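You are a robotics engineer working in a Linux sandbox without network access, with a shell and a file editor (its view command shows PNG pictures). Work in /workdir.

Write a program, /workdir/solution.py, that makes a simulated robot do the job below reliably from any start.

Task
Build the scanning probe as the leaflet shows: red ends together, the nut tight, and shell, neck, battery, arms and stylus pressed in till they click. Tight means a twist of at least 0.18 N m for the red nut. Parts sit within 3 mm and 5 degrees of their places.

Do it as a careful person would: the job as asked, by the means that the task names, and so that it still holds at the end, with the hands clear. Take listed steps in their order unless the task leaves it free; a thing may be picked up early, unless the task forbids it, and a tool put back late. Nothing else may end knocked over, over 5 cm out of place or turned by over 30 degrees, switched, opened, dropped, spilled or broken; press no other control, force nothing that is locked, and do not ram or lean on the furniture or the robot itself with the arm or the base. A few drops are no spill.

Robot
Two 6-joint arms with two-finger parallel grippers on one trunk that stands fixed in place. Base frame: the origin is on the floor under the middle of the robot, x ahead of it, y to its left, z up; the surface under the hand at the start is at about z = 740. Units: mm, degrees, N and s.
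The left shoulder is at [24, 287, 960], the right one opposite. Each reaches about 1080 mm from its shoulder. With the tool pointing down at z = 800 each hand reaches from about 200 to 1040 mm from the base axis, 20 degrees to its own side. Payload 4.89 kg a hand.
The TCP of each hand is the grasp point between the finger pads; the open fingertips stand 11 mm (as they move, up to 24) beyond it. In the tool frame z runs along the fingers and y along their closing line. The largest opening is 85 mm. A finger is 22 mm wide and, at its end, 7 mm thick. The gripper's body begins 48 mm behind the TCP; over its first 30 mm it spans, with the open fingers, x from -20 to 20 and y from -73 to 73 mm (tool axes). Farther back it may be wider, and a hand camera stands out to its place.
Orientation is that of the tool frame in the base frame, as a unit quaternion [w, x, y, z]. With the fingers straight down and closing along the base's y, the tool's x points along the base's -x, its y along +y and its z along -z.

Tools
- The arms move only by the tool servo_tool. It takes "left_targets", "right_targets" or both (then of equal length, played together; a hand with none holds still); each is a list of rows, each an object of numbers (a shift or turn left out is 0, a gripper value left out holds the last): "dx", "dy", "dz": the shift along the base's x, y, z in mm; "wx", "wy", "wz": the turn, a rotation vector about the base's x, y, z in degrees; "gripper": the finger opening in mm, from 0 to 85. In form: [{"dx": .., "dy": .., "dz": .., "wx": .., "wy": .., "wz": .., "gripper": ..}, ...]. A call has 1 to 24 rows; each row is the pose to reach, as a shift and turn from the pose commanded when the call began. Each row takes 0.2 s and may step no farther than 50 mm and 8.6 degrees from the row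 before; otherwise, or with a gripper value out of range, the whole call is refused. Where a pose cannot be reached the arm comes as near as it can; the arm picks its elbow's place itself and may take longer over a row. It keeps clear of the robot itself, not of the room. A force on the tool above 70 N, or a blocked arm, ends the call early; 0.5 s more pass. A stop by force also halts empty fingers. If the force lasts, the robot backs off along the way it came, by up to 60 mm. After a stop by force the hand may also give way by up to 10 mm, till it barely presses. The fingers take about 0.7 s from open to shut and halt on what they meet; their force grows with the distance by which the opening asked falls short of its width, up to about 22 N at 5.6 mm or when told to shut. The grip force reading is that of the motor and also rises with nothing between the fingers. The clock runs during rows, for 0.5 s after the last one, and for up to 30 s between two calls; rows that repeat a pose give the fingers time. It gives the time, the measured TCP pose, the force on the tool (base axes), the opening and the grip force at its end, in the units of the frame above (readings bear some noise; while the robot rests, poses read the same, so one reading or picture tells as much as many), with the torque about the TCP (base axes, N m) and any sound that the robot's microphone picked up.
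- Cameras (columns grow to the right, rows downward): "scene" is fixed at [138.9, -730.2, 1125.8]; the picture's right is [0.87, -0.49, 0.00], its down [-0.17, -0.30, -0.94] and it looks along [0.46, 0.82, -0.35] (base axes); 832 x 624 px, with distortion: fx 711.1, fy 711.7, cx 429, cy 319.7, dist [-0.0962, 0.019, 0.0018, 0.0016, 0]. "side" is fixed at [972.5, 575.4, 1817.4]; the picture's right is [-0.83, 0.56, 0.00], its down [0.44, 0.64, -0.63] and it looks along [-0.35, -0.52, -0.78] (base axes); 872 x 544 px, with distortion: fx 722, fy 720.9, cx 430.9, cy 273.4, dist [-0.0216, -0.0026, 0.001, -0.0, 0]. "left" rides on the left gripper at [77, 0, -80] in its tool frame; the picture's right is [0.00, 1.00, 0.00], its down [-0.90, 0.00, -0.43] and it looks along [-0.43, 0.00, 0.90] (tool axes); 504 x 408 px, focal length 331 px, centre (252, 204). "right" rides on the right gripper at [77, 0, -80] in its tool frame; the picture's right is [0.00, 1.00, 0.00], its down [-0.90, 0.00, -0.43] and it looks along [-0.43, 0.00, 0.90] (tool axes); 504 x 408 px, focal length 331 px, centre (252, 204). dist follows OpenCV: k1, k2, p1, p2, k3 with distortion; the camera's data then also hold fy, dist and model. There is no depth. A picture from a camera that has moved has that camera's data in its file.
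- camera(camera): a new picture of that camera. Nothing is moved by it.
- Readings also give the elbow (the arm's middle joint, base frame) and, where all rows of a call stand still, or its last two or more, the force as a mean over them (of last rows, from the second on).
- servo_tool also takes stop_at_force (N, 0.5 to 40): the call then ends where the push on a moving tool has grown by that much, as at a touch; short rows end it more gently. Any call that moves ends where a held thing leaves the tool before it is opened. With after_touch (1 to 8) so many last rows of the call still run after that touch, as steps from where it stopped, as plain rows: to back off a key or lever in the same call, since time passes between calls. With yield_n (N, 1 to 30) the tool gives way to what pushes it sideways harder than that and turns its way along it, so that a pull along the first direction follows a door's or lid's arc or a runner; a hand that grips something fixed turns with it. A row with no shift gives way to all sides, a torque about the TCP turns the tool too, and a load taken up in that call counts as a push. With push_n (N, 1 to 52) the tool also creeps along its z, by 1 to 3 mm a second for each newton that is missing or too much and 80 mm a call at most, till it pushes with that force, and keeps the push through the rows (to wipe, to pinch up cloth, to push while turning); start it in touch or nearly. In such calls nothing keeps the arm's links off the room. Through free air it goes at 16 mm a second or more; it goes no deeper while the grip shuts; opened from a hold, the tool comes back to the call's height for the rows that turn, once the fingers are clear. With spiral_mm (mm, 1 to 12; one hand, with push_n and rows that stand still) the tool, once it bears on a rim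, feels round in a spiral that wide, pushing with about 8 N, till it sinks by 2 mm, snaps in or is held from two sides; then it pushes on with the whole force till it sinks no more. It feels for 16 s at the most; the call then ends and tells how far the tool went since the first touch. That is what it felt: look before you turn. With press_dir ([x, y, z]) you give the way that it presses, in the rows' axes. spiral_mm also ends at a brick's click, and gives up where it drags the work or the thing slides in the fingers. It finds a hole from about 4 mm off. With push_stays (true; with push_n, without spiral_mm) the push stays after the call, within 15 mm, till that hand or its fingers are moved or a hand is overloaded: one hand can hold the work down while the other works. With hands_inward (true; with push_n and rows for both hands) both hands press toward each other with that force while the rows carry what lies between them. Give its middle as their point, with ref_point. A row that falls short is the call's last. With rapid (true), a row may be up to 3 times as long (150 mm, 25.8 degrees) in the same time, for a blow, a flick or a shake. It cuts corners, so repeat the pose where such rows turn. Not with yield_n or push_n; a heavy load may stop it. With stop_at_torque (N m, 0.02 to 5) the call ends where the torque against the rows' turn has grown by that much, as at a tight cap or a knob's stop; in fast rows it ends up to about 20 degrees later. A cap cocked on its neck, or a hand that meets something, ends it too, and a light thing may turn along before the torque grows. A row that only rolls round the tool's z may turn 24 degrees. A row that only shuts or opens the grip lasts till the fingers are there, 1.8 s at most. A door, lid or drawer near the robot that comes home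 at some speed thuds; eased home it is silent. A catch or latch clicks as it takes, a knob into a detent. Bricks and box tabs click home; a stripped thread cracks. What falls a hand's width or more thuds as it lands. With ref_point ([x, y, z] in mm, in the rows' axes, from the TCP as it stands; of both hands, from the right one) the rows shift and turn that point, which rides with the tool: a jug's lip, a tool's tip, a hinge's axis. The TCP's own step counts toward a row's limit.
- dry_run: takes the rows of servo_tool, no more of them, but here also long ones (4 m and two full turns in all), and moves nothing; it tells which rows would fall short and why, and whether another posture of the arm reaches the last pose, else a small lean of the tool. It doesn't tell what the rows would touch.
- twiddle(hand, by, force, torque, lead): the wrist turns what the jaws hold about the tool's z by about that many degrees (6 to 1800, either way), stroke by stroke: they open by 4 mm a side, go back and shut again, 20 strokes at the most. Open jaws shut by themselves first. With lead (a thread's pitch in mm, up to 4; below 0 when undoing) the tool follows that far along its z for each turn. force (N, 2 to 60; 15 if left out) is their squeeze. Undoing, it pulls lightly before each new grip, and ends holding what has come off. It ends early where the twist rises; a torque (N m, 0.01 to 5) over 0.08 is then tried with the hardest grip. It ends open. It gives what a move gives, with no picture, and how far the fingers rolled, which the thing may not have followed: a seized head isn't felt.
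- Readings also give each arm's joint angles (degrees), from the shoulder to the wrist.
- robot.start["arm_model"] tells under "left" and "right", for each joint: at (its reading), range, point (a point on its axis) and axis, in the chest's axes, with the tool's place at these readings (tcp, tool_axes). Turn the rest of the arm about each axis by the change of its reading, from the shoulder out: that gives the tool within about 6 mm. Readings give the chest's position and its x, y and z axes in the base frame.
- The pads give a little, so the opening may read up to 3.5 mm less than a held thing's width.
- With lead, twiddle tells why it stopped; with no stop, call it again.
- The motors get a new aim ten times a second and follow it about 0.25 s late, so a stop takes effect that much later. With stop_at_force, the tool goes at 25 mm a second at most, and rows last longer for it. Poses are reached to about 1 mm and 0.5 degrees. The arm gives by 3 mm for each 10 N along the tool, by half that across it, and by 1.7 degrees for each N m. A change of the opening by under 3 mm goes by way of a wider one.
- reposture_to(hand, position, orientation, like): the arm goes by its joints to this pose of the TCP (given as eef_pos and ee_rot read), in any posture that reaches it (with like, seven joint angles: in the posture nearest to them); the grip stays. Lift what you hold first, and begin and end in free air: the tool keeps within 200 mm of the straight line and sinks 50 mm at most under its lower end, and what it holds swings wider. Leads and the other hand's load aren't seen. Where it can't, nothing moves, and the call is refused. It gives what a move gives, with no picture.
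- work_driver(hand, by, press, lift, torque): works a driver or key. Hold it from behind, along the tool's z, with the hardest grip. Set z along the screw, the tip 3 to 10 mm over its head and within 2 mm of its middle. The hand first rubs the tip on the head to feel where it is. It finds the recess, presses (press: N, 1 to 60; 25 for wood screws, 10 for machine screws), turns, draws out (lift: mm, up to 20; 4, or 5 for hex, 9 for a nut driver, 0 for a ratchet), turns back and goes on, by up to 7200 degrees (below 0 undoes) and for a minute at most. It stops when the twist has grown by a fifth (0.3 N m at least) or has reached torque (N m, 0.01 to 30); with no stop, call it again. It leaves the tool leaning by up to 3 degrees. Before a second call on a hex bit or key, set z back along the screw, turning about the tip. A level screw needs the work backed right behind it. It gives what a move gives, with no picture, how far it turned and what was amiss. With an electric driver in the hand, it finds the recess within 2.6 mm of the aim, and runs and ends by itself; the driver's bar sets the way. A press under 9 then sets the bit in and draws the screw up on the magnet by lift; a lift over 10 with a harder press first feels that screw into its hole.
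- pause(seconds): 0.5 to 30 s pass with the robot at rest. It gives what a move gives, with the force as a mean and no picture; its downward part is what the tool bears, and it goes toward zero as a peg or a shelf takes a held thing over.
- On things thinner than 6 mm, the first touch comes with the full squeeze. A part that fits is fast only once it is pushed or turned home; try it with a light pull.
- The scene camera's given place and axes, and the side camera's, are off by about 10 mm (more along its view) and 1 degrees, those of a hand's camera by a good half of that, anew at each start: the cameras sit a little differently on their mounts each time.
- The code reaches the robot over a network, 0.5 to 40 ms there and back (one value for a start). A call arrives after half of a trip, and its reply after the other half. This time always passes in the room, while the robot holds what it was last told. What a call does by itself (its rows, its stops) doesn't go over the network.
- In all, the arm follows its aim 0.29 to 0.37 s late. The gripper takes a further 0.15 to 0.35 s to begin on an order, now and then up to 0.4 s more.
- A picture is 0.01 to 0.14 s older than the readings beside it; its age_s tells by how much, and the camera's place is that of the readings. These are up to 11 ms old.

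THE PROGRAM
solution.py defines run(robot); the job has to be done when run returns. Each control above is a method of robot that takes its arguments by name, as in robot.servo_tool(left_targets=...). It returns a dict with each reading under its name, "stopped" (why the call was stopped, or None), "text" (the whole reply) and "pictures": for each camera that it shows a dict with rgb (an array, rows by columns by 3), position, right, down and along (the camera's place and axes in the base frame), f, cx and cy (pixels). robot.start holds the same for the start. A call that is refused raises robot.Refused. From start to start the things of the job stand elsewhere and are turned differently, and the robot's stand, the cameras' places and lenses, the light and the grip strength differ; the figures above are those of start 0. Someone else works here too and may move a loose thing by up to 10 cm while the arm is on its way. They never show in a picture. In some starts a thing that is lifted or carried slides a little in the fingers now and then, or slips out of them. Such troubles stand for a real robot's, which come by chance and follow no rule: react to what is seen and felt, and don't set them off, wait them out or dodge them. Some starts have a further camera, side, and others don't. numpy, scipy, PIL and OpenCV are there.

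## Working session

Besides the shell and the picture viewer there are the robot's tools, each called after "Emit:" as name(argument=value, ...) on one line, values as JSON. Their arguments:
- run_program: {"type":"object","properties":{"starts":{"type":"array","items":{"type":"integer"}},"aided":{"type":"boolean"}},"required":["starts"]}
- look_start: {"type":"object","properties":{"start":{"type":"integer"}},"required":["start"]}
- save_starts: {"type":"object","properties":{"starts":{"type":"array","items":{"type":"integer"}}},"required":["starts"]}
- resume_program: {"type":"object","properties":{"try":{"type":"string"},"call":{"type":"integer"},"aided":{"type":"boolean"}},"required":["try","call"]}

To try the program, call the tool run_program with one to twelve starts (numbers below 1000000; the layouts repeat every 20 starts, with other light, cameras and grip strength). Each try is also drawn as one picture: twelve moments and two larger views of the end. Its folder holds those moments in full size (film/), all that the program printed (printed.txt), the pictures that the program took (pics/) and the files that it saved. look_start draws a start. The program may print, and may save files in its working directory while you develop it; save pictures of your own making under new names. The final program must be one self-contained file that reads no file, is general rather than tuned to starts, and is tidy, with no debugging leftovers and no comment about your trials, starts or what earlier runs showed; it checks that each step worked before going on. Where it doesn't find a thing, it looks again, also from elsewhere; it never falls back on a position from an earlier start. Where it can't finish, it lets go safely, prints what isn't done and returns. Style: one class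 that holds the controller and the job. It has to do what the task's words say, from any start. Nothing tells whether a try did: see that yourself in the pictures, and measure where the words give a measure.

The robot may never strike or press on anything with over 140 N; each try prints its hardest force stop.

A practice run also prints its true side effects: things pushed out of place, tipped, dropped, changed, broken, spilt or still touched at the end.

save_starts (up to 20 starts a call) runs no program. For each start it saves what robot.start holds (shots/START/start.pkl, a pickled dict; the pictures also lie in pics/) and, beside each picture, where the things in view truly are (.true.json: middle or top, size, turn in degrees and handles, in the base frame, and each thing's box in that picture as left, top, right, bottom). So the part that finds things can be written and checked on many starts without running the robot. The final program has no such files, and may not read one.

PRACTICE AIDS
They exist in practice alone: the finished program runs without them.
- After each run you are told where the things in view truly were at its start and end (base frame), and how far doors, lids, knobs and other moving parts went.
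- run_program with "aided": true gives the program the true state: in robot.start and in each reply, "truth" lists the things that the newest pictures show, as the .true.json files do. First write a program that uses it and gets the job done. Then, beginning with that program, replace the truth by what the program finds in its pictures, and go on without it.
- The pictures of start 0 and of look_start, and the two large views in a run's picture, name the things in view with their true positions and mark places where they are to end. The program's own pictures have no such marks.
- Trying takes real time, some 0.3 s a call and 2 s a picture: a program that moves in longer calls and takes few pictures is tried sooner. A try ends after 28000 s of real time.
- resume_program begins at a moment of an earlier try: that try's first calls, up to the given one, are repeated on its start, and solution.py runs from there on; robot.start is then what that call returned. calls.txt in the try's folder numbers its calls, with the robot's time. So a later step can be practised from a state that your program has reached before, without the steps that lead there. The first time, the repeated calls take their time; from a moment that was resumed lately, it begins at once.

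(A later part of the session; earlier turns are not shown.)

```bash
cd /workdir/dev; cat src/a_head.py
```

```text
"""Builds the scanning probe of the leaflet, working from the two hand cameras and from touch.

Poses are 4 x 4 matrices in the base frame (mm, degrees). A part is modelled as a few convex
solids. It is found by matching the colours of that model and measured by matching its edges.
"""
import re
from itertools import product

import cv2
import numpy as np
from numpy.linalg import inv, norm
from scipy.spatial import cKDTree
from scipy.spatial.transform import Rotation

TABLE = 740.0
SIDE = {"left": 1, "right": -1}
UP = np.array([0.0, 0.0, 1.0])
LYING, ON_SIDE, UPSIDE_DOWN = (0, 90, 0), (90, 0, 0), (180, 0, 0)
STIFFNESS = 2.5  # N for each mm that the hand is held back from its aim
BARE, TAKEN, PLAIN, DARK, RED, BLUE, GREEN, YELLOW, ANY = range(1, 10)
SURE, LIKELY = 0.42, 0.25  # a search ends at the first score and fails under the second
STATIONS = (480, 330), (700, 330), (700, 110), (480, 110)  # whence each hand looks over its side of the table
FURTHER_STATIONS = (380, 20), (380, 460), (600, 220), (780, 220)
SHOULDERS = {hand: np.array([60, 420 * side, 960]) for hand, side in SIDE.items()}
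CHART_CORNER, CHART_CELL, CHART_SHAPE = np.array([150.0, -700.0]), 2.5, (560, 400)

# How far a fit may shift and turn a pose, along and about x, y and z.
ON_TABLE = (5, 5, 0.05, 0.02, 0.02, 5)
UNTURNED = (5, 5, 0.05, 0.02, 0.02, 0.02)
UNTOUCHED = (1, 1, 0.05, 0.02, 0.02, 0.15)
PERCHED = (5, 5, 3, 6, 6, 5)
IN_FINGERS = (0.8, 0.2, 0.6, 0.2, 1.0, 0.5)
IN_SOCKET = (0.6, 0.6, 0.6, 1, 1, 1.5)
ON_PEG = (0.6, 0.6, 0.2, 0.02, 0.02, 1.5)


class Record:
    """A bundle of named values."""

    def __init__(self, **values):
        vars(self).update(values)


def pose(at=(0, 0, 0), spin=(0, 0, 0)):
    matrix = np.eye(4)
    matrix[:3, :3] = Rotation.from_rotvec(np.array(spin, float), degrees=True).as_matrix()
    matrix[:3, 3] = at
    return matrix


def turned(yaw, at=(0, 0, 0)):
    return pose(at, (0, 0, yaw))


def pointing(at, yaw, lean=0):
    """A tool pose with the fingers down; a lean below 0 tips the hand toward its camera's side."""
    return turned(yaw, at) @ pose(spin=(0, 180 + lean, 0))


def posed(stance):
    """The tool pose for a place, a lean about two level axes and a yaw."""
    return turned(stance[5], stance[:3]) @ pose(spin=(*stance[3:5], 0)) @ pose(spin=(0, 180, 0))


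def shifted(matrix, by):
    return pose(by) @ matrix


def at_level(matrix, level):
    return shifted(matrix, UP * (level - matrix[2, 3]))


def moved(matrix, points):
    return np.asarray(points) @ matrix[:3, :3].T + matrix[:3, 3]


def about(point, spin):
    """The motion that turns things round this point."""
    return pose(point, spin) @ pose(-np.asarray(point))


def spin_of(matrix):
    return Rotation.from_matrix(matrix[:3, :3]).as_rotvec(degrees=True)


def yaw_of(matrix):
    return np.degrees(np.arctan2(matrix[1, 0], matrix[0, 0]))


def apart(first, second):
    """The distance and the angle between two poses."""
    return norm(first[:3, 3] - second[:3, 3]), norm(spin_of(inv(first) @ second))


def wrapped(angle):
    return (angle + 180) % 360 - 180


def unit(vectors):
    return vectors / np.maximum(norm(vectors, axis=-1, keepdims=True), 1e-12)


def ramp(values, zero, one):
    return np.clip((values - zero) / (one - zero), 0, 1)


def grid(xs, ys):
    return np.stack(np.meshgrid(xs, ys, indexing="ij"), -1).reshape(-1, 2)


def square(span, step):
    """Offsets on a square grid."""
    steps = np.arange(-span, span + 0.1, step)
    return grid(steps, steps)


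def score(match):
    return match.score


def thinned(items, most):
    return items[np.linspace(0, len(items) - 1, min(len(items), most)).astype(int)]


def passing(solid, start, ways):
    """Which of the rays from start come near the solid."""
    return (ways @ (solid.middle - start)) ** 2 > norm(solid.middle - start) ** 2 - solid.radius ** 2


def finger_reach(width):
    """How far the fingertips stand beyond the TCP at this opening."""
    return 24 - 57 * (1 - np.sqrt(1 - (width / 114 - 0.1) ** 2))


def rectangle(length, width, corner=0.0):
    x, y, cut = length / 2, width / 2, max(corner, 0.01)
    half = np.array([(x, y - cut), (x - cut, y), (cut - x, y), (-x, y - cut)])
    return np.r_[half, -half]


def circle(radius):
    angles = np.radians(np.arange(0, 360, 15))
    return np.c_[np.cos(angles), np.sin(angles)] * radius * 1.005


def loft(sections, at=(0, 0, 0), spin=(0, 0, 0), top=PLAIN, side=ANY, creases=()):
    """A convex solid through (outline, height) sections; the edges of crease sections always show."""
    frame = pose(at, spin)
    rings = moved(frame, [np.c_[outline, np.full(len(outline), z)] for outline, z in sections])
    following = np.roll(rings, -1, 1)
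    walls = unit(np.cross(following[1:] - rings[:-1], rings[1:] - following[:-1]))
    lid = np.broadcast_to(frame[:3, 2], rings[:1].shape)
    faces = np.r_[-lid, walls, lid]
    edges = np.stack([np.r_[rings, rings[:-1]], np.r_[following, rings[1:]],
                      np.r_[faces[:-1], walls], np.r_[faces[1:], np.roll(walls, 1, 1)]], 2)
    creased = np.zeros(edges.shape[:2], bool)
    creased[list(creases)] = True
    corners = rings.reshape(-1, 3)
    normals = np.r_[walls.reshape(-1, 3), -lid[0, :1], lid[0, :1]]
    return Record(corners=corners, edges=edges.reshape(-1, 4, 3), creased=creased.ravel(), normals=normals,
                  levels=(corners @ normals.T).max(0), middle=corners.mean(0),
                  radius=norm(corners - corners.mean(0), axis=1).max(), top=top, side=side)


def bevelled(outline, low, high, bevel, foot, **looks):
    sections = [(outline(0), low + foot), (outline(0), high - bevel)]
    return loft([(outline(foot), low)] * (foot > 0) + sections + [(outline(bevel), high)] * (bevel > 0), **looks)


def box(length, width, low, high, bevel=0.0, foot=0.0, corner=0.0, **looks):
    return bevelled(lambda inset: rectangle(length - 2 * inset, width - 2 * inset, corner - inset),
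                    low, high, bevel, foot, **looks)


def rod(radius, low, high, bevel=0.0, foot=0.0, **looks):
    return bevelled(lambda inset: circle(radius - inset), low, high, bevel, foot, **looks)


def decal(outline, height, **looks):
    return loft([(outline, height), (outline, height + 0.02)], **looks)


def fingers(opening):
    """The fingers and their links at this opening, in the tool frame."""
    half, tip = opening / 2, finger_reach(opening)
    return [box(thick, out - half, -80, tip - back, at=(0, side * (out + half) / 2, 0)) for side in (1, -1)
            for thick, out, back in ((24, half + 9, 0), (29, half + 17, 18), (32, half + 40, 36), (40, 85, 52))]


def underside(opening):
    """Points all over what a hand, with its camera, turns toward the table."""
    solids = fingers(opening) + [box(90, 90, -100, -78), box(80, 56, -100, -58, at=(65, 0, 0))]
    points = []
    for solid in solids:
        low, high = solid.corners.min(0), solid.corners.max(0)
        spots = grid(*(np.linspace(low[axis], high[axis], int(high[axis] - low[axis]) // 7 + 2) for axis in (0, 1)))
        points.append(np.c_[spots, np.full(len(spots), high[2])])
    return np.concatenate(points)


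def from_above(tips, width, yaws=(0,)):
    """Grasps with the fingertips this high over the part's underside."""
    return [Record(pose=pointing((0, 0, tips + finger_reach(width)), yaw), width=width) for yaw in yaws]


def from_behind(x, depth, width, lean):
    """A leaning grasp on a lying rod, with the fingers' lower corner at x and this far under the axis."""
    return [Record(pose=pointing((x, 0, -depth), 0, lean) @ pose((-11, 0, -finger_reach(width))), width=width)]


def kind(solids, grasps, seats, depth, sides=1, clear=None, clicks=False, cue=None, rests=((0, 0, 0),),
         stand=(), way_in=-UP, peek=0, falls=()):
    """A kind of part: it looks alike from so many sides, meets its socket's rim depth short of its seat,
    is free of everything at clear, waits at rests (on a stand, if any) and can topple by the turns in falls."""
    return Record(solids=solids, grasps=grasps, seats=seats, depth=depth, sides=sides, clear=clear or depth,
                  clicks=clicks, cue=cue, rests=[pose(rest) for rest in rests], stand=list(stand),
                  way_in=np.array(way_in, float), peek=peek, falls=list(falls))


# Offsets at which a socket is tried, the nearest first.
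FEELERS = [(radius * np.cos(angle), radius * np.sin(angle)) for radius, count in ((0, 1), (1, 6), (2, 9))
           for angle in np.linspace(0, 2 * np.pi, count, endpoint=False)]
PITCH, THREAD = 1.25, 6.5  # the nut's pitch, and how far over its seat it meets the thread
NECK_X, HUB_Z = -32.3, 123.6
HALF_HUB, ARM_Z = 22.9, HUB_Z + 11
SHELL_FROM_ABOVE, SHELL_FROM_THE_FRONT = pointing((50, 0, 64), 180), pointing((62, 0, 54), 180, -40)
KINDS = {
    "camera": kind(
        [box(30, 30, 0, 28.8, 1.4, 1.4, 1.4), rod(9, 28.8, 30.4, top=BLUE, side=BLUE),
         decal(circle(10), -0.02, top=ANY)],
        from_above(12, 30), [pose((42.1, 0, 21.2))], 7, sides=4, cue=BLUE, falls=[ON_SIDE, UPSIDE_DOWN]),
    "board": kind(
        [box(4.1, 33.8, 0, 32, 0.6, 0.6, 0.6, top=GREEN, side=GREEN), box(4.5, 14, 13.8, 26, top=PLAIN),
         box(4.3, 30.5, 1, 7, top=YELLOW)],
        from_above(13, 4, [90]), [pose((0, 0, 21.2))], 9, sides=2, cue=GREEN, rests=[(0, 0, 4)],
        stand=[box(39.7, 47.9, -4, 0.9), box(11.2, 41.4, 0.9, 9.7, side=PLAIN)], falls=[LYING]),
    "shell": kind(
        [box(139.6, 55.4, 0, 43.9, 2.1),
         box(34.5, 34.5, 43.9, 51.5, at=(-32.5, 0, 0), creases=[1]),
         decal(rectangle(29.6, 29.6), 51.3, at=(-32.5, 0, 0)),
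         box(55, 40.7, 43.9, 49.8, at=(35, 0, 0), top=ANY, creases=[1]),
         decal(rectangle(51, 35.7), 49.6, at=(35, 0, 0)),
         box(17.4, 24.1, 12.2, 36.3, 0.9, 0.9, 0.9, at=(76.5, 0, 0), top=RED, side=RED),
         decal(circle(4.4), 85.2, at=(0, 0, 24.3), spin=LYING, top=ANY)],
        from_above(15, 56, [0, 180]), [pose((0, 0, 16))], 5.3, clear=38, clicks=True, peek=70,
        falls=[ON_SIDE, (-90, 0, 0), (0, -90, 0), UPSIDE_DOWN]),
    "stylus": kind(
        [rod(3, -9.6, 0, 0.8, spin=LYING),
         loft([(circle(2.8), -44), (circle(8.1), -37.6), (circle(8.1), -10.3), (circle(7.5), -9.6)], spin=LYING),
         rod(1.6, -76, -44, spin=LYING, top=ANY),
         rod(2.8, -78.7, -73.2, 1.5, 1.5, spin=LYING, top=RED, side=RED)],
        from_behind(-27.3, 3.8, 16, -38), [turned(180, (75.6, 0, 40.3))], 9.6, clicks=True, rests=[(30, 0, 24.2)],
        stand=[box(31, 39, -24.2, -20, at=(-24, 0, 0))], way_in=(1, 0, 0)),
    "arm": kind(
        [rod(3.9, -11.4, 0, 0.6, spin=LYING),
         loft([(circle(6.7), -23.1), (circle(8.9), -13.1), (circle(8.4), -11.4)], spin=LYING, top=DARK, side=DARK),
         rod(6.7, -70.9, -23.1, spin=LYING, top=DARK, side=DARK),
         rod(8.7, -91.1, -70.9, 0.7, 0.7, spin=LYING, top=TAKEN)]
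        + [rod(4.6, 8, 8.9, at=(-82, 0, 0), spin=(roll, 0, 0), top=ANY) for roll in (0, 90, 180, 270)],
        from_behind(-52.7, 13, 14, -30),
        [turned(yaw, (NECK_X, 0, ARM_Z)) @ pose((11.4 - HALF_HUB, 0, 0)) for yaw in (270, 0, 90, 180)],
        11.4, clicks=True, rests=[(46, 50.3 * place, 23.4) for place in (1.5, 0.5, -0.5, -1.5)],
        stand=[box(49, 50, -23.4, -19, at=(-46, 0, 0))], way_in=(1, 0, 0)),
    "nut": kind(
        [rod(13.5, 5.5, 16.8, 1, 1, top=RED, side=RED), decal(circle(4.2), 16.8, top=DARK),
         rod(8.4, 0, 5.5, 0, 0.9, top=ANY)],
        from_above(4, 27), [pose((NECK_X, 0, HUB_Z + 22))], 14.4, sides=12, cue=RED,
        falls=[ON_SIDE, (48, 0, 0), UPSIDE_DOWN]),
    "laser": kind(
        [rod(10.8, 0, 27.8, 0, 1.7, top=YELLOW, side=ANY), rod(10.7, 27.8, 30.3, top=RED, side=RED)],
        from_above(12, 22), [pose((-43, 0, 21.2))], 7, sides=12, cue=RED, falls=[ON_SIDE, UPSIDE_DOWN]),
    "base": kind(
        [box(140.2, 56.2, 0, 16.4, 0.8, 4.2, 3.4, top=ANY), box(131.1, 47.1, 16.4, 21.4, 1.5),
         rod(14.6, 21.4, 28.1, 0.6, at=(-43, 0, 0)), decal(circle(11.5), 27.9, at=(-43, 0, 0)),
         box(10.8, 41, 21.4, 30.3, creases=[1]), decal(rectangle(6.6, 36.3), 30.3),
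         box(37, 37, 21.4, 28, at=(42.1, 0, 0)), decal(rectangle(32.6, 32.6), 27.8, at=(42.1, 0, 0))],
        from_above(3, 56, [0, 180]), [pose()], 0),
    "hub": kind(
        [box(45.6, 45.6, 0, 22.2, creases=[1]), decal(rectangle(11.7, 11.7), 22.2, top=DARK)]
        + [decal(circle(4.3), HALF_HUB, at=(0, 0, 10.9), spin=spin_of(turned(yaw) @ pose(spin=LYING)))
           for yaw in (0, 90, 180, 270)],
        from_above(5, 46), [pose((NECK_X, 0, HUB_Z))], 20, sides=4, clear=38, falls=[ON_SIDE]),
    "battery": kind(
        [box(47.9, 34.1, 0, 26.9, 2.3, 1.8, 3.1), box(48.7, 34.9, 18.8, 21.4, corner=3.1, top=ANY)],
        from_above(10, 34), [pose((35, 0, 59.5))], 6, sides=2, clicks=True, falls=[ON_SIDE, LYING, UPSIDE_DOWN]),
    "neck": kind(
        [box(28.1, 28.1, 0, 10.8, 1.9, 1.9, 1.9, top=DARK, side=DARK), rod(14.3, 10.8, 64.7, 1.6, top=TAKEN, side=DARK),
         box(10.9, 10.9, 64.7, 84, 1, 0, 1, top=TAKEN), rod(3.8, 84, 100.5, 0.7)],
        from_above(66.5, 11), [pose((NECK_X, 0, 59.5))], 7.5, sides=4, clicks=True, cue=DARK, falls=[ON_SIDE]),
}
```

```bash
cd /workdir/dev; cat src/c_class.py src/b_see.py
```

```text
class ProbeBuilder:
    """The controller and the job."""

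    def __init__(self, robot):
        self.robot, self.state = robot, robot.start
        self.mount = {hand: inv(self.tool(hand)) @ self.camera_pose(robot.start["pictures"][hand]) for hand in SIDE}
        self.mount_error = {hand: pose() for hand in SIDE}
        self.tint, self.sounds = {}, []
        self.loose, self.built, self.stands = [], [], []
        self.held, self.steadying = dict.fromkeys(SIDE), set()
        self.aim = {hand: self.tool(hand) for hand in SIDE}
        self.fixtures, self.open_table = np.zeros(CHART_SHAPE, np.float32), np.ones(CHART_SHAPE)

    # ---- Readings ----

    def order(self, control, **arguments):
        """Calls one of the robot's controls; tells why it stopped early, if it did."""
        self.state = self.listen(getattr(self.robot, control)(**arguments))
        return self.state["stopped"]

    def listen(self, reply):
        self.sounds += re.findall(r"\w+", " ".join(re.findall(r"heard: (.*)", reply["text"])))
        return reply

    def tool(self, hand):
        w, x, y, z = self.state[hand + "_ee_rot"]
        return pose(self.state[hand + "_eef_pos"], Rotation.from_quat((x, y, z, w)).as_rotvec(degrees=True))

    def opening(self, hand):
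        return self.state[hand + "_width"]

    def catches(self):
        """How many catches have been heard to take, less those heard to let go."""
        return self.sounds.count("snap") - self.sounds.count("pop")

    def force(self, hand):
        return np.array(self.state.get(hand + "_mean force") or self.state[hand + "_ft_force"], float)
    # ---- Pictures ----

    def look(self, hand):
        return self.view_of(hand, self.listen(self.robot.camera(camera=hand))["pictures"][hand])

    @staticmethod
    def camera_pose(picture):
        matrix = pose(picture["position"])
        left, _, right = np.linalg.svd(np.c_[picture["right"], picture["down"], picture["along"]])
        matrix[:3, :3] = left @ right
        return matrix

    def view_of(self, hand, picture):
        camera = self.camera_pose(picture)
        tool = camera @ inv(self.mount[hand])
        return Record(hand=hand, camera=camera, tool=tool, focal=picture["f"], colours=None,
                      centre=np.array([picture["cx"], picture["cy"]]) - 0.5,
                      sharp=cv2.GaussianBlur(picture["rgb"].astype(np.float32), (0, 0), 0.6),
                      fingers=Record(pose=tool, solids=fingers(self.opening(hand))))

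    def eye(self, view):
        return view.camera @ self.mount_error[view.hand]

    def project(self, view, points):
        seen = moved(inv(self.eye(view)), points)
        return seen[..., :2] / np.maximum(seen[..., 2:], 5) * view.focal + view.centre

    @staticmethod
    def tones(view):
        """Brightness, blueness and greenness of each pixel, as logarithms."""
        mix = np.float32([[1 / 3, 1 / 3, 1 / 3], [-1, 0, 1], [-0.5, 1, -0.5]])
        return np.log(view.sharp + 6) @ mix.T

    def learn_tint(self, hand, views):
        """Notes the table's colour as this hand's camera shows it."""
        tones = np.concatenate([self.tones(view)[::4, ::4, 1:].reshape(-1, 2) for view in views])
        self.tint[hand] = np.median(tones[np.abs(tones[:, 0] - np.percentile(tones[:, 0], 70)) < 0.08], 0)

    def colours(self, view):
        """How well each pixel shows each colour, judged against the table; the frame and fingers are unknown."""
        if view.colours is None:
            tones, tint = self.tones(view), self.tint[view.hand]
            blue, green = tones[..., 1] - tint[0], tones[..., 2] - tint[1]
            light = tones[..., 0] - np.percentile(tones[..., 0][np.abs(blue) <= max(0.06, np.abs(blue).min())], 60)
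            maps = np.ones((ANY + 1,) + light.shape, np.float32)
            maps[BARE] = ramp(np.abs(blue), 0.2, 0.1) * ramp(np.abs(green), 0.12, 0.06) * ramp(light, -1.2, -0.8)
            maps[TAKEN] = 1 - maps[BARE]
            maps[PLAIN] = ramp(blue, -0.1, -0.2) * ramp(blue, -0.9, -0.7) * ramp(np.abs(green), 0.2, 0.1)
            maps[DARK] = ramp(light, -0.3, -0.7)
            maps[RED] = cv2.dilate(ramp(blue, -0.6, -0.9) * ramp(green, -0.05, -0.15), None)
            maps[BLUE] = ramp(blue, 0.05, 0.2)
            maps[GREEN] = cv2.dilate(ramp(green, 0.08, 0.2) * ramp(blue, -0.9, -0.7), None)
            maps[YELLOW] = ramp(green, 0.05, 0.15) * ramp(blue, -0.6, -0.8)
            unknown = np.ones(light.shape, np.uint8)
            unknown[1:-1, 1:-1] = 0
            for solid in view.fingers.solids:
                self.paint(unknown, self.project(view, moved(view.tool, solid.corners)), 1)
            maps[:, unknown > 0] = 0.25
            view.colours = maps
        return view.colours

    def discount(self, view, bodies):
        """Lets known bodies pass for bare table in the picture."""
        for body in bodies:
            for solid in body.solids + body.stand:
                corners = moved(body.pose, solid.corners)
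                if moved(inv(view.camera), corners)[:, 2].min() > 20:
                    self.paint(self.colours(view)[BARE], self.project(view, corners), 1)

    @staticmethod
    def paint(image, points, value):
        cv2.fillConvexPoly(image, cv2.convexHull(np.int32(np.round(points * 4))), value, shift=2)

    @staticmethod
    def sample(image, pixels, *layer):
        columns = np.clip(np.rint(pixels[..., 0]).astype(int), 0, image.shape[-1] - 1)
        rows = np.clip(np.rint(pixels[..., 1]).astype(int), 0, image.shape[-2] - 1)
        return image[(*layer, rows, columns)]

    # ---- Finding things by their colours ----

    def surface(self, view, bodies, pixels):
        """The colour that the bodies should show at each pixel; faces that don't look up may mirror the table."""
        eye = self.eye(view)
        rays = np.c_[(pixels - view.centre) / view.focal, np.ones(len(pixels))] @ eye[:3, :3].T
        colours, depths = np.full(len(pixels), ANY), np.full(len(pixels), np.inf)
        for body in bodies:
            start, ways = moved(inv(body.pose), eye[:3, 3]), unit(rays) @ body.pose[:3, :3]
            for solid in body.solids + body.stand:
                near = np.flatnonzero(passing(solid, start, ways))
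                slopes = ways[near] @ solid.normals.T + 1e-9
                crossings = (solid.levels - solid.normals @ start) / slopes
                entries = np.where(slopes < 0, crossings, 0)
                hit = entries.max(1) < np.minimum(np.where(slopes > 0, crossings, np.inf).min(1), depths[near])
                upward = solid.normals[entries[hit].argmax(1)] @ body.pose[2, :3] > 0.75
                colours[near[hit]], depths[near[hit]] = np.where(upward, solid.top, solid.side), entries[hit].max(1)
        return colours

    def probes(self, view, bodies):
        """Pixels at which the bodies should show each colour, with a band of bare table round them."""
        solids = [moved(body.pose, solid.corners) for body in bodies for solid in body.solids + body.stand]
        cell = 1.5 * view.focal / norm(solids[0].mean(0) - view.camera[:3, 3])
        cells = self.project(view, np.concatenate(solids)) / cell
        origin = cells.min(0) - 6
        shape = np.zeros(np.clip(np.ptp(cells, axis=0)[::-1].astype(int) + 13, 1, 400), np.uint8)
        for outline in np.split(cells - origin, np.cumsum([len(corners) for corners in solids])[:-1]):
            self.paint(shape, outline, 1)
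        gap = cv2.distanceTransform(1 - shape, cv2.DIST_L2, 3)
        band, inside = ((np.argwhere(mask)[:, ::-1] + origin) * cell for mask in ((gap > 1.2) & (gap < 4), gap == 0))
        inside = thinned(inside, 400)
        colours = self.surface(view, bodies, inside)
        groups = {BARE: band, **{colour: inside[colours == colour] for colour in range(TAKEN, ANY)}}
        return {colour: thinned(group, 50) for colour, group in groups.items() if len(group)}

    def likeness(self, view, bodies, shifts=np.zeros((1, 2))):
        """How well the picture shows the bodies' colours, shifted by each of these steps in pixels."""
        logs, weights = np.zeros(len(shifts)), 0
        for colour, pixels in self.probes(view, bodies).items():
            hits = self.sample(self.colours(view), shifts[:, None] + pixels, colour).sum(1)
            weight = min(len(pixels) / 20, 1)
            logs, weights = logs + weight * np.log((hits + 1) / (len(pixels) + 1)), weights + weight
        return np.exp(2 * logs / max(weights, 2)) * (weights > 0)

    def sweep(self, views, bodies, spots, yaws):
        """The best of these places and turns for bodies that are given round the origin."""
        points = np.c_[spots, np.full(len(spots), TABLE + self.outline(bodies)[:, 2].max() - 8)]
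        middle, scores = points.mean(0), np.ones((len(yaws), len(spots)))
        for view in views:
            shifts = self.project(view, points) - self.project(view, middle)
            scores *= [self.likeness(view, self.placed(bodies, turned(yaw, (*middle[:2], TABLE))), shifts) for yaw in yaws]
        turn, spot = np.unravel_index(scores.argmax(), scores.shape)
        return Record(score=scores.max() ** (1 / len(views)), spot=spots[spot], yaw=yaws[turn], views=views, bodies=bodies)

    def refine(self, rough, turn, others):
        """Narrows down a sweep's match, turned by so much more; rates it by its colours and its edges."""
        turns = rough.yaw + turn + (np.arange(-9, 10, 3) if self.sides(rough.bodies[0]) < 12 else np.zeros(1))
        fine = self.sweep(rough.views, rough.bodies, rough.spot + square(6, 1.5), turns)
        found = self.placed(rough.bodies, turned(fine.yaw, (*fine.spot, TABLE)))
        share = self.fit(rough.views, found, self.slack(found[0]), others=others, reaches=(4, 2))
        return Record(score=fine.score * share, bodies=found, views=rough.views)

    def promise(self, view, bodies):
        """Rates each pixel as the bodies' middle: in a patch of about their size, with their colours nearby."""
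        maps, outline = self.colours(view), np.float32(self.outline(bodies)[:, :2])
        scale = view.focal / (view.camera[2, 3] - TABLE)
        size = scale * np.sqrt(cv2.contourArea(cv2.convexHull(outline)))
        upright, cue = self.upright(bodies[0]), bodies[0].kind.cue
        thing = maps[cue if cue and upright else TAKEN]
        inner, outer = (cv2.blur(cv2.blur(thing, span), span)
                        for span in ((int(0.7 * size) | 1,) * 2, (int(1.8 * size) | 1,) * 2))
        rating = (inner - outer) * (maps[ANY] > 0.5)
        window = (int(2.4 * scale * norm(outline, axis=1).max()),) * 2
        for colour in {solid.side for solid in bodies[0].solids if upright} & {RED, BLUE, GREEN}:
            rating *= cv2.blur(np.float32(maps[colour] > 0.5), window) > 1e-6
        return rating

    def search(self, views, bodies, taken):
        """The likeliest pose, clear of the taken bodies, for bodies that are given round the origin."""
        outline, sides = self.outline(bodies), self.sides(bodies[0])
        radius, level = norm(outline[:, :2], axis=1).max(), TABLE + 0.7 * outline[:, 2].max()
        yaws = np.arange(0, 360 / sides, 30 if sides == 12 else np.clip(600 / radius, 15, 22.5))
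        pitch = np.clip(radius / 12, 3, 6)
        spots = grid(np.arange(200, 1080, pitch), np.arange(-650, 650, pitch))
        spots = spots[~self.covered(taken, spots, 8) & (self.charted(self.open_table, spots) > 0)]
        patches = []
        for view in views:
            pixels = self.project(view, np.c_[spots, np.full(len(spots), level)])
            rating = self.sample(self.promise(view, bodies), pixels)
            while rating.max() > 0.03:
                distance = norm(spots - spots[rating.argmax()], axis=1)
                patches.append((rating.max(), view, spots[distance < 12 + 0.4 * radius]))
                rating[distance < 12 + 0.8 * radius] = 0
        patches.sort(key=lambda patch: -patch[0])
        best, rough = Record(score=0.0, bodies=[]), []
        while patches and best.score < SURE:
            rough += [self.sweep([view], bodies, seeds, yaws) for _, view, seeds in patches[:24]]
            rough.sort(key=score, reverse=True)
            flips = (0, 180) if sides == 1 else (0,)
            best = max([best] + [self.refine(match, flip, taken) for match in rough[:4] for flip in flips], key=score)
            patches, rough = patches[24:], rough[4:]
        return best

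    def make_out(self, views, body, spot, others):
        """How the body lies near this spot, on the table or on one of the others, as pictures from all sides show."""
        for view in views:
            self.discount(view, others)
        perches = np.arange(0, min(self.charted(self.relief(others, 30), spot), 90) + 1, 7)
        rough = []
        for lie in self.lies(body):
            yaws = np.arange(0, 360 / self.sides(lie), 15 if self.sides(lie) < 12 else 30)
            matches = [self.sweep(views, self.placed([lie], pose(UP * perch)), spot + square(45, 3), yaws)
                       for perch in perches]
            rough += sorted(matches, key=score)[-2:] + matches[:1] * (len(matches) > 2)
        matches = [self.refine(match, turn, others) for match in rough if match.score > 0.5 * max(map(score, rough))
                   for turn in range(0, 360 // self.sides(match.bodies[0]), 90)]
        for match in sorted(matches, key=score)[-3:]:
            askew = self.placed(match.bodies, pose())
            share = self.fit(views, askew, PERCHED, others=others, reaches=(8, 5, 3, 2))
            likeness = np.prod([self.likeness(view, askew) for view in views]) ** (1 / len(views))
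            matches.append(Record(score=0.8 * share * likeness, bodies=askew))
        return max(matches, key=score)

    def refind(self, view, bodies, others, span):
        """Moves the bodies, as one, to where the picture shows them within span; returns how well it does."""
        sides, here = self.sides(bodies[0]), pose((*self.middle(bodies), TABLE))
        near = self.sweep([view], self.placed(bodies, inv(here)), here[:2, 3] + square(span, max(1.5, span / 16)),
                          range(-8, 9, 4) if sides < 12 else [0])
        turns = range(0, 90, 10) if (bodies[0].name, sides) == ("neck", 4) else {0, near.yaw}
        motions = [turned(turn, (*near.spot, TABLE)) @ inv(here) for turn in turns]
        return self.fit_best([view], bodies, motions, self.slack(bodies[0]), others, here, 1) * np.sqrt(near.score)

    @staticmethod
    def body(name, at, on_stand=False):
        return Record(name=name, kind=KINDS[name], solids=KINDS[name].solids, pose=at,
                      stand=KINDS[name].stand if on_stand else [], astray=False, haunts=[], way=None)

    @staticmethod
    def upright(body):
        return body.pose[2, 2] > 0.9

    @staticmethod
    def sides(body):
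        """From how many sides the body looks alike as it lies."""
        return body.kind.sides if abs(body.pose[2, 2]) > 0.9 else 1

    def slack(self, body):
        return ON_TABLE if self.sides(body) < 12 else UNTURNED

    def lies(self, body):
        """The body round the origin, in each way that it can come to rest."""
        return [self.body(body.name, self.resting(body, pose(spin=spin))) for spin in [(0, 0, 0)] + body.kind.falls]

    @staticmethod
    def resting(body, turn):
        """The pose in which the body, turned like this, rests with its middle over the origin."""
        corners = moved(turn, np.concatenate([solid.corners for solid in body.solids]))
        return shifted(turn, -(corners.min(0) + np.ptp(corners, axis=0) * (0.5, 0.5, 0)))

    @staticmethod
    def placed(bodies, motion):
        return [Record(**{**vars(body), "pose": motion @ body.pose}) for body in bodies]

    @staticmethod
    def outline(bodies):
        """Points along all edges of the bodies and their stands."""
        points = [np.zeros((0, 3))]
        for body in bodies:
            ends = np.concatenate([solid.edges[:, :2] for solid in body.solids + body.stand])
            long = ends[norm(ends[:, 1] - ends[:, 0], axis=1) > 10]
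            between = np.linspace(long[:, 0], long[:, 1], 12).reshape(-1, 3)
            points.append(moved(body.pose, np.r_[ends[::3, 0], between]))
        return np.concatenate(points)

    def middle(self, bodies):
        points = self.outline(bodies)[:, :2]
        return (points.min(0) + points.max(0)) / 2

    def covered(self, bodies, spots, margin):
        """Which of the spots on the table lie under one of the bodies."""
        under = np.zeros(len(spots), bool)
        for body in bodies:
            hull = cv2.convexHull(np.float32(self.outline([body])[:, :2]))
            low, high = hull.min((0, 1)) - margin, hull.max((0, 1)) + margin
            for index in np.flatnonzero(((spots > low) & (spots < high)).all(1)):
                under[index] |= cv2.pointPolygonTest(hull, tuple(map(float, spots[index])), True) > -margin
        return under

    # ---- Measuring things by their edges ----

    def hidden(self, body, points, eye, inset):
        """Which of the points the body hides from the eye, with its solids shrunk by inset."""
        points, eye = moved(inv(body.pose), points), moved(inv(body.pose), eye)
        rays, hides = unit(points - eye), np.zeros(len(points), bool)
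        for solid in body.solids + getattr(body, "stand", []):
            near = ~hides & passing(solid, eye, rays)
            here = points[near] @ solid.normals.T - solid.levels + inset
            there = solid.normals @ eye - solid.levels + inset
            cross = here / np.where(np.abs(here - there) < 1e-9, 1e-9, here - there)
            enter = np.where(here > 0, np.where(there > 0, 2, cross), 0).max(1)
            hides[near] = enter < np.where((there > 0) & (here <= 0), cross, 1).min(1)
        return hides

    def trace(self, view, body, others):
        """Points, three pixels apart, on the body's edges that the picture should show."""
        eye = self.eye(view)[:3, 3]
        edges = np.concatenate([solid.edges for solid in body.solids])
        facing = np.einsum("efk,ek->ef", edges[:, 2:], moved(inv(body.pose), eye) - edges[:, 0]) > 0
        creased = np.concatenate([solid.creased for solid in body.solids])
        ends = edges[(facing[:, 0] != facing[:, 1]) | (creased & facing[:, 0]), :2]
        runs = np.diff(self.project(view, moved(body.pose, ends)), axis=1)[:, 0]
        lengths = np.minimum(norm(runs, axis=1), 600)
        stations = np.arange(1.5, lengths.sum(), 3)
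        edge = np.searchsorted(np.cumsum(lengths), stations)
        back = ((np.cumsum(lengths)[edge] - stations) / lengths[edge])[:, None]
        points = ends[edge, 0] * back + ends[edge, 1] * (1 - back)
        world = moved(body.pose, points)
        pixels = self.project(view, world)
        seen = ((pixels > 4) & (pixels < 2 * view.centre - 4)).all(1)
        for other in [view.fingers] + others + [body]:
            seen[seen] = ~self.hidden(other, world[seen], eye, 0.25 if other is body else -0.7)
        return Record(view=view, body=body, points=points[seen], pixels=pixels[seen], along=unit(runs[edge[seen]]))

    @staticmethod
    def snap(trace, reach):
        """Finds, across each traced point, the nearest strong edge within reach pixels."""
        trace.across = trace.along[:, ::-1] * (-1, 1)
        offsets = np.arange(-reach - 1, reach + 1.01, 0.25)
        line = trace.pixels[:, None] + offsets[:, None] * trace.across[:, None]
        profile = np.mean([cv2.remap(trace.view.sharp, np.float32(line + aside * trace.along[:, None]), None,
                                     cv2.INTER_CUBIC, borderMode=cv2.BORDER_REPLICATE) for aside in (-1, 0, 1)], 0)
        slope, offsets = norm(profile[:, 4:] - profile[:, :-4], axis=2), offsets[3:-3]
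        before, here, after = slope[:, :-2], slope[:, 1:-1], slope[:, 2:]
        merit = ((here >= before) & (here > after)) * here * np.exp(-(1.06 * offsets / reach) ** 2)
        peak = np.arange(len(merit)), merit.argmax(1)
        bend = np.minimum(before[peak] - 2 * here[peak] + after[peak], -1e-6)
        trace.offset = offsets[peak[1]] + 0.25 * np.clip(0.5 * (before[peak] - after[peak]) / bend, -1, 1)
        contrast = here[peak] / np.sqrt(np.maximum(profile.mean((1, 2)), 25) / 100)
        trace.weight = ramp(contrast, 4, 16) * (merit[peak] > 0)
        trace.found = trace.pixels + trace.offset[:, None] * trace.across
        return trace

    def measure(self, views, bodies, others, reach):
        traces = [self.trace(view, body, [other for other in bodies + others if other is not body])
                  for view in views for body in bodies]
        return [self.snap(trace, reach) for trace in traces if len(trace.points)]

    def residuals(self, trace, frame):
        """How far the found edges lie off the model, and how that grows as the body or the camera moves."""
        eye, world = self.eye(trace.view), moved(trace.body.pose, trace.points)
        seen = moved(inv(eye), world)
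        slant = (seen[:, :2] / seen[:, 2:] * trace.across).sum(1)
        by_seen = np.c_[trace.across, -slant] * trace.view.focal / seen[:, 2:]
        by_frame = by_seen @ eye[:3, :3].T @ frame[:3, :3]
        by_body = np.c_[by_frame, np.radians(np.cross(moved(inv(frame), world), by_frame))]
        by_camera = np.c_[-by_seen, np.radians(np.cross(by_seen, seen))]
        return ((self.project(trace.view, world) - trace.found) * trace.across).sum(1), by_body, by_camera

    @staticmethod
    def trust(trace, errors, scale):
        weights = trace.weight / (1 + (errors / scale) ** 2) ** 2
        return weights / (1 + weights.sum() / 150)

    def fit(self, views, bodies, slack=ON_TABLE, frame=None, others=(), reaches=(6, 3, 2)):
        """Moves the bodies, as one, onto their edges; returns the share of those that the pictures bear out."""
        frame = pose(bodies[0].pose[:3, 3]) if frame is None else frame
        starts, change, prior = [body.pose for body in bodies], np.zeros(6), np.array(slack, float) ** -2
        for reach in reaches:
            traces = self.measure(views, bodies, list(others), reach)
            for scale in (reach / 2, reach / 3, reach / 4):
                curvature, slope = np.diag(prior), prior * change
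                for trace in traces:
                    errors, growth, _ = self.residuals(trace, frame)
                    weighted = growth.T * self.trust(trace, errors, scale)
                    curvature, slope = curvature + weighted @ growth, slope + weighted @ errors
                change = change - np.linalg.solve(curvature, slope)
                for body, start in zip(bodies, starts):
                    body.pose = frame @ pose(change[:3], change[3:]) @ inv(frame) @ start
        hits = sum(((trace.weight > 0.3) & (np.abs(self.residuals(trace, frame)[0]) < 0.8)).sum() for trace in traces)
        return hits / (sum(len(trace.points) for trace in traces) + 10)

    def fit_best(self, views, bodies, motions, slack, others=(), frame=None, favour=1.15):
        """Fits the bodies from where they are, which is favoured, and after each motion; keeps the best fit."""
        tries = [self.placed(bodies, motion) for motion in [pose()] + motions]
        shares = [self.fit(views, found, slack, frame, others) for found in tries]
        best = np.argmax([favour * shares[0]] + shares[1:])
        if shares[best] > LIKELY:
            for body, found in zip(bodies, tries[best]):
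                body.pose = found.pose
        return shares[best]

    def adjust_mount(self, hand, traces):
        """Finds the camera's true place on the hand, and those of the traced bodies, from all traces together."""
        bodies = list({id(trace.body): trace.body for trace in traces}.values())
        columns = {id(body): 6 + 6 * index + np.arange(6) for index, body in enumerate(bodies)}
        prior = np.r_[(5, 5, 8, 1, 1, 1), np.tile(ON_TABLE, len(bodies))] ** -2.0
        for scale in (30, 10, 3, 1, 0.6, 0.6):
            curvature, slope = np.diag(prior), np.zeros(len(prior))
            for trace in traces:
                errors, by_body, by_camera = self.residuals(trace, pose(trace.body.pose[:3, 3]))
                growth, index = np.c_[by_camera, by_body], np.r_[:6, columns[id(trace.body)]]
                weighted = growth.T * self.trust(trace, errors, scale)
                curvature[np.ix_(index, index)] += weighted @ growth
                slope[index] += weighted @ errors
            change = -np.linalg.solve(curvature, slope)
            self.mount_error[hand] = self.mount_error[hand] @ pose(change[:3], change[3:6])
            for body in bodies:
                shift, spin = change[columns[id(body)]].reshape(2, 3)
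                body.pose = pose(body.pose[:3, 3] + shift * (1, 1, 0), spin * UP) @ pose(-body.pose[:3, 3]) @ body.pose
```

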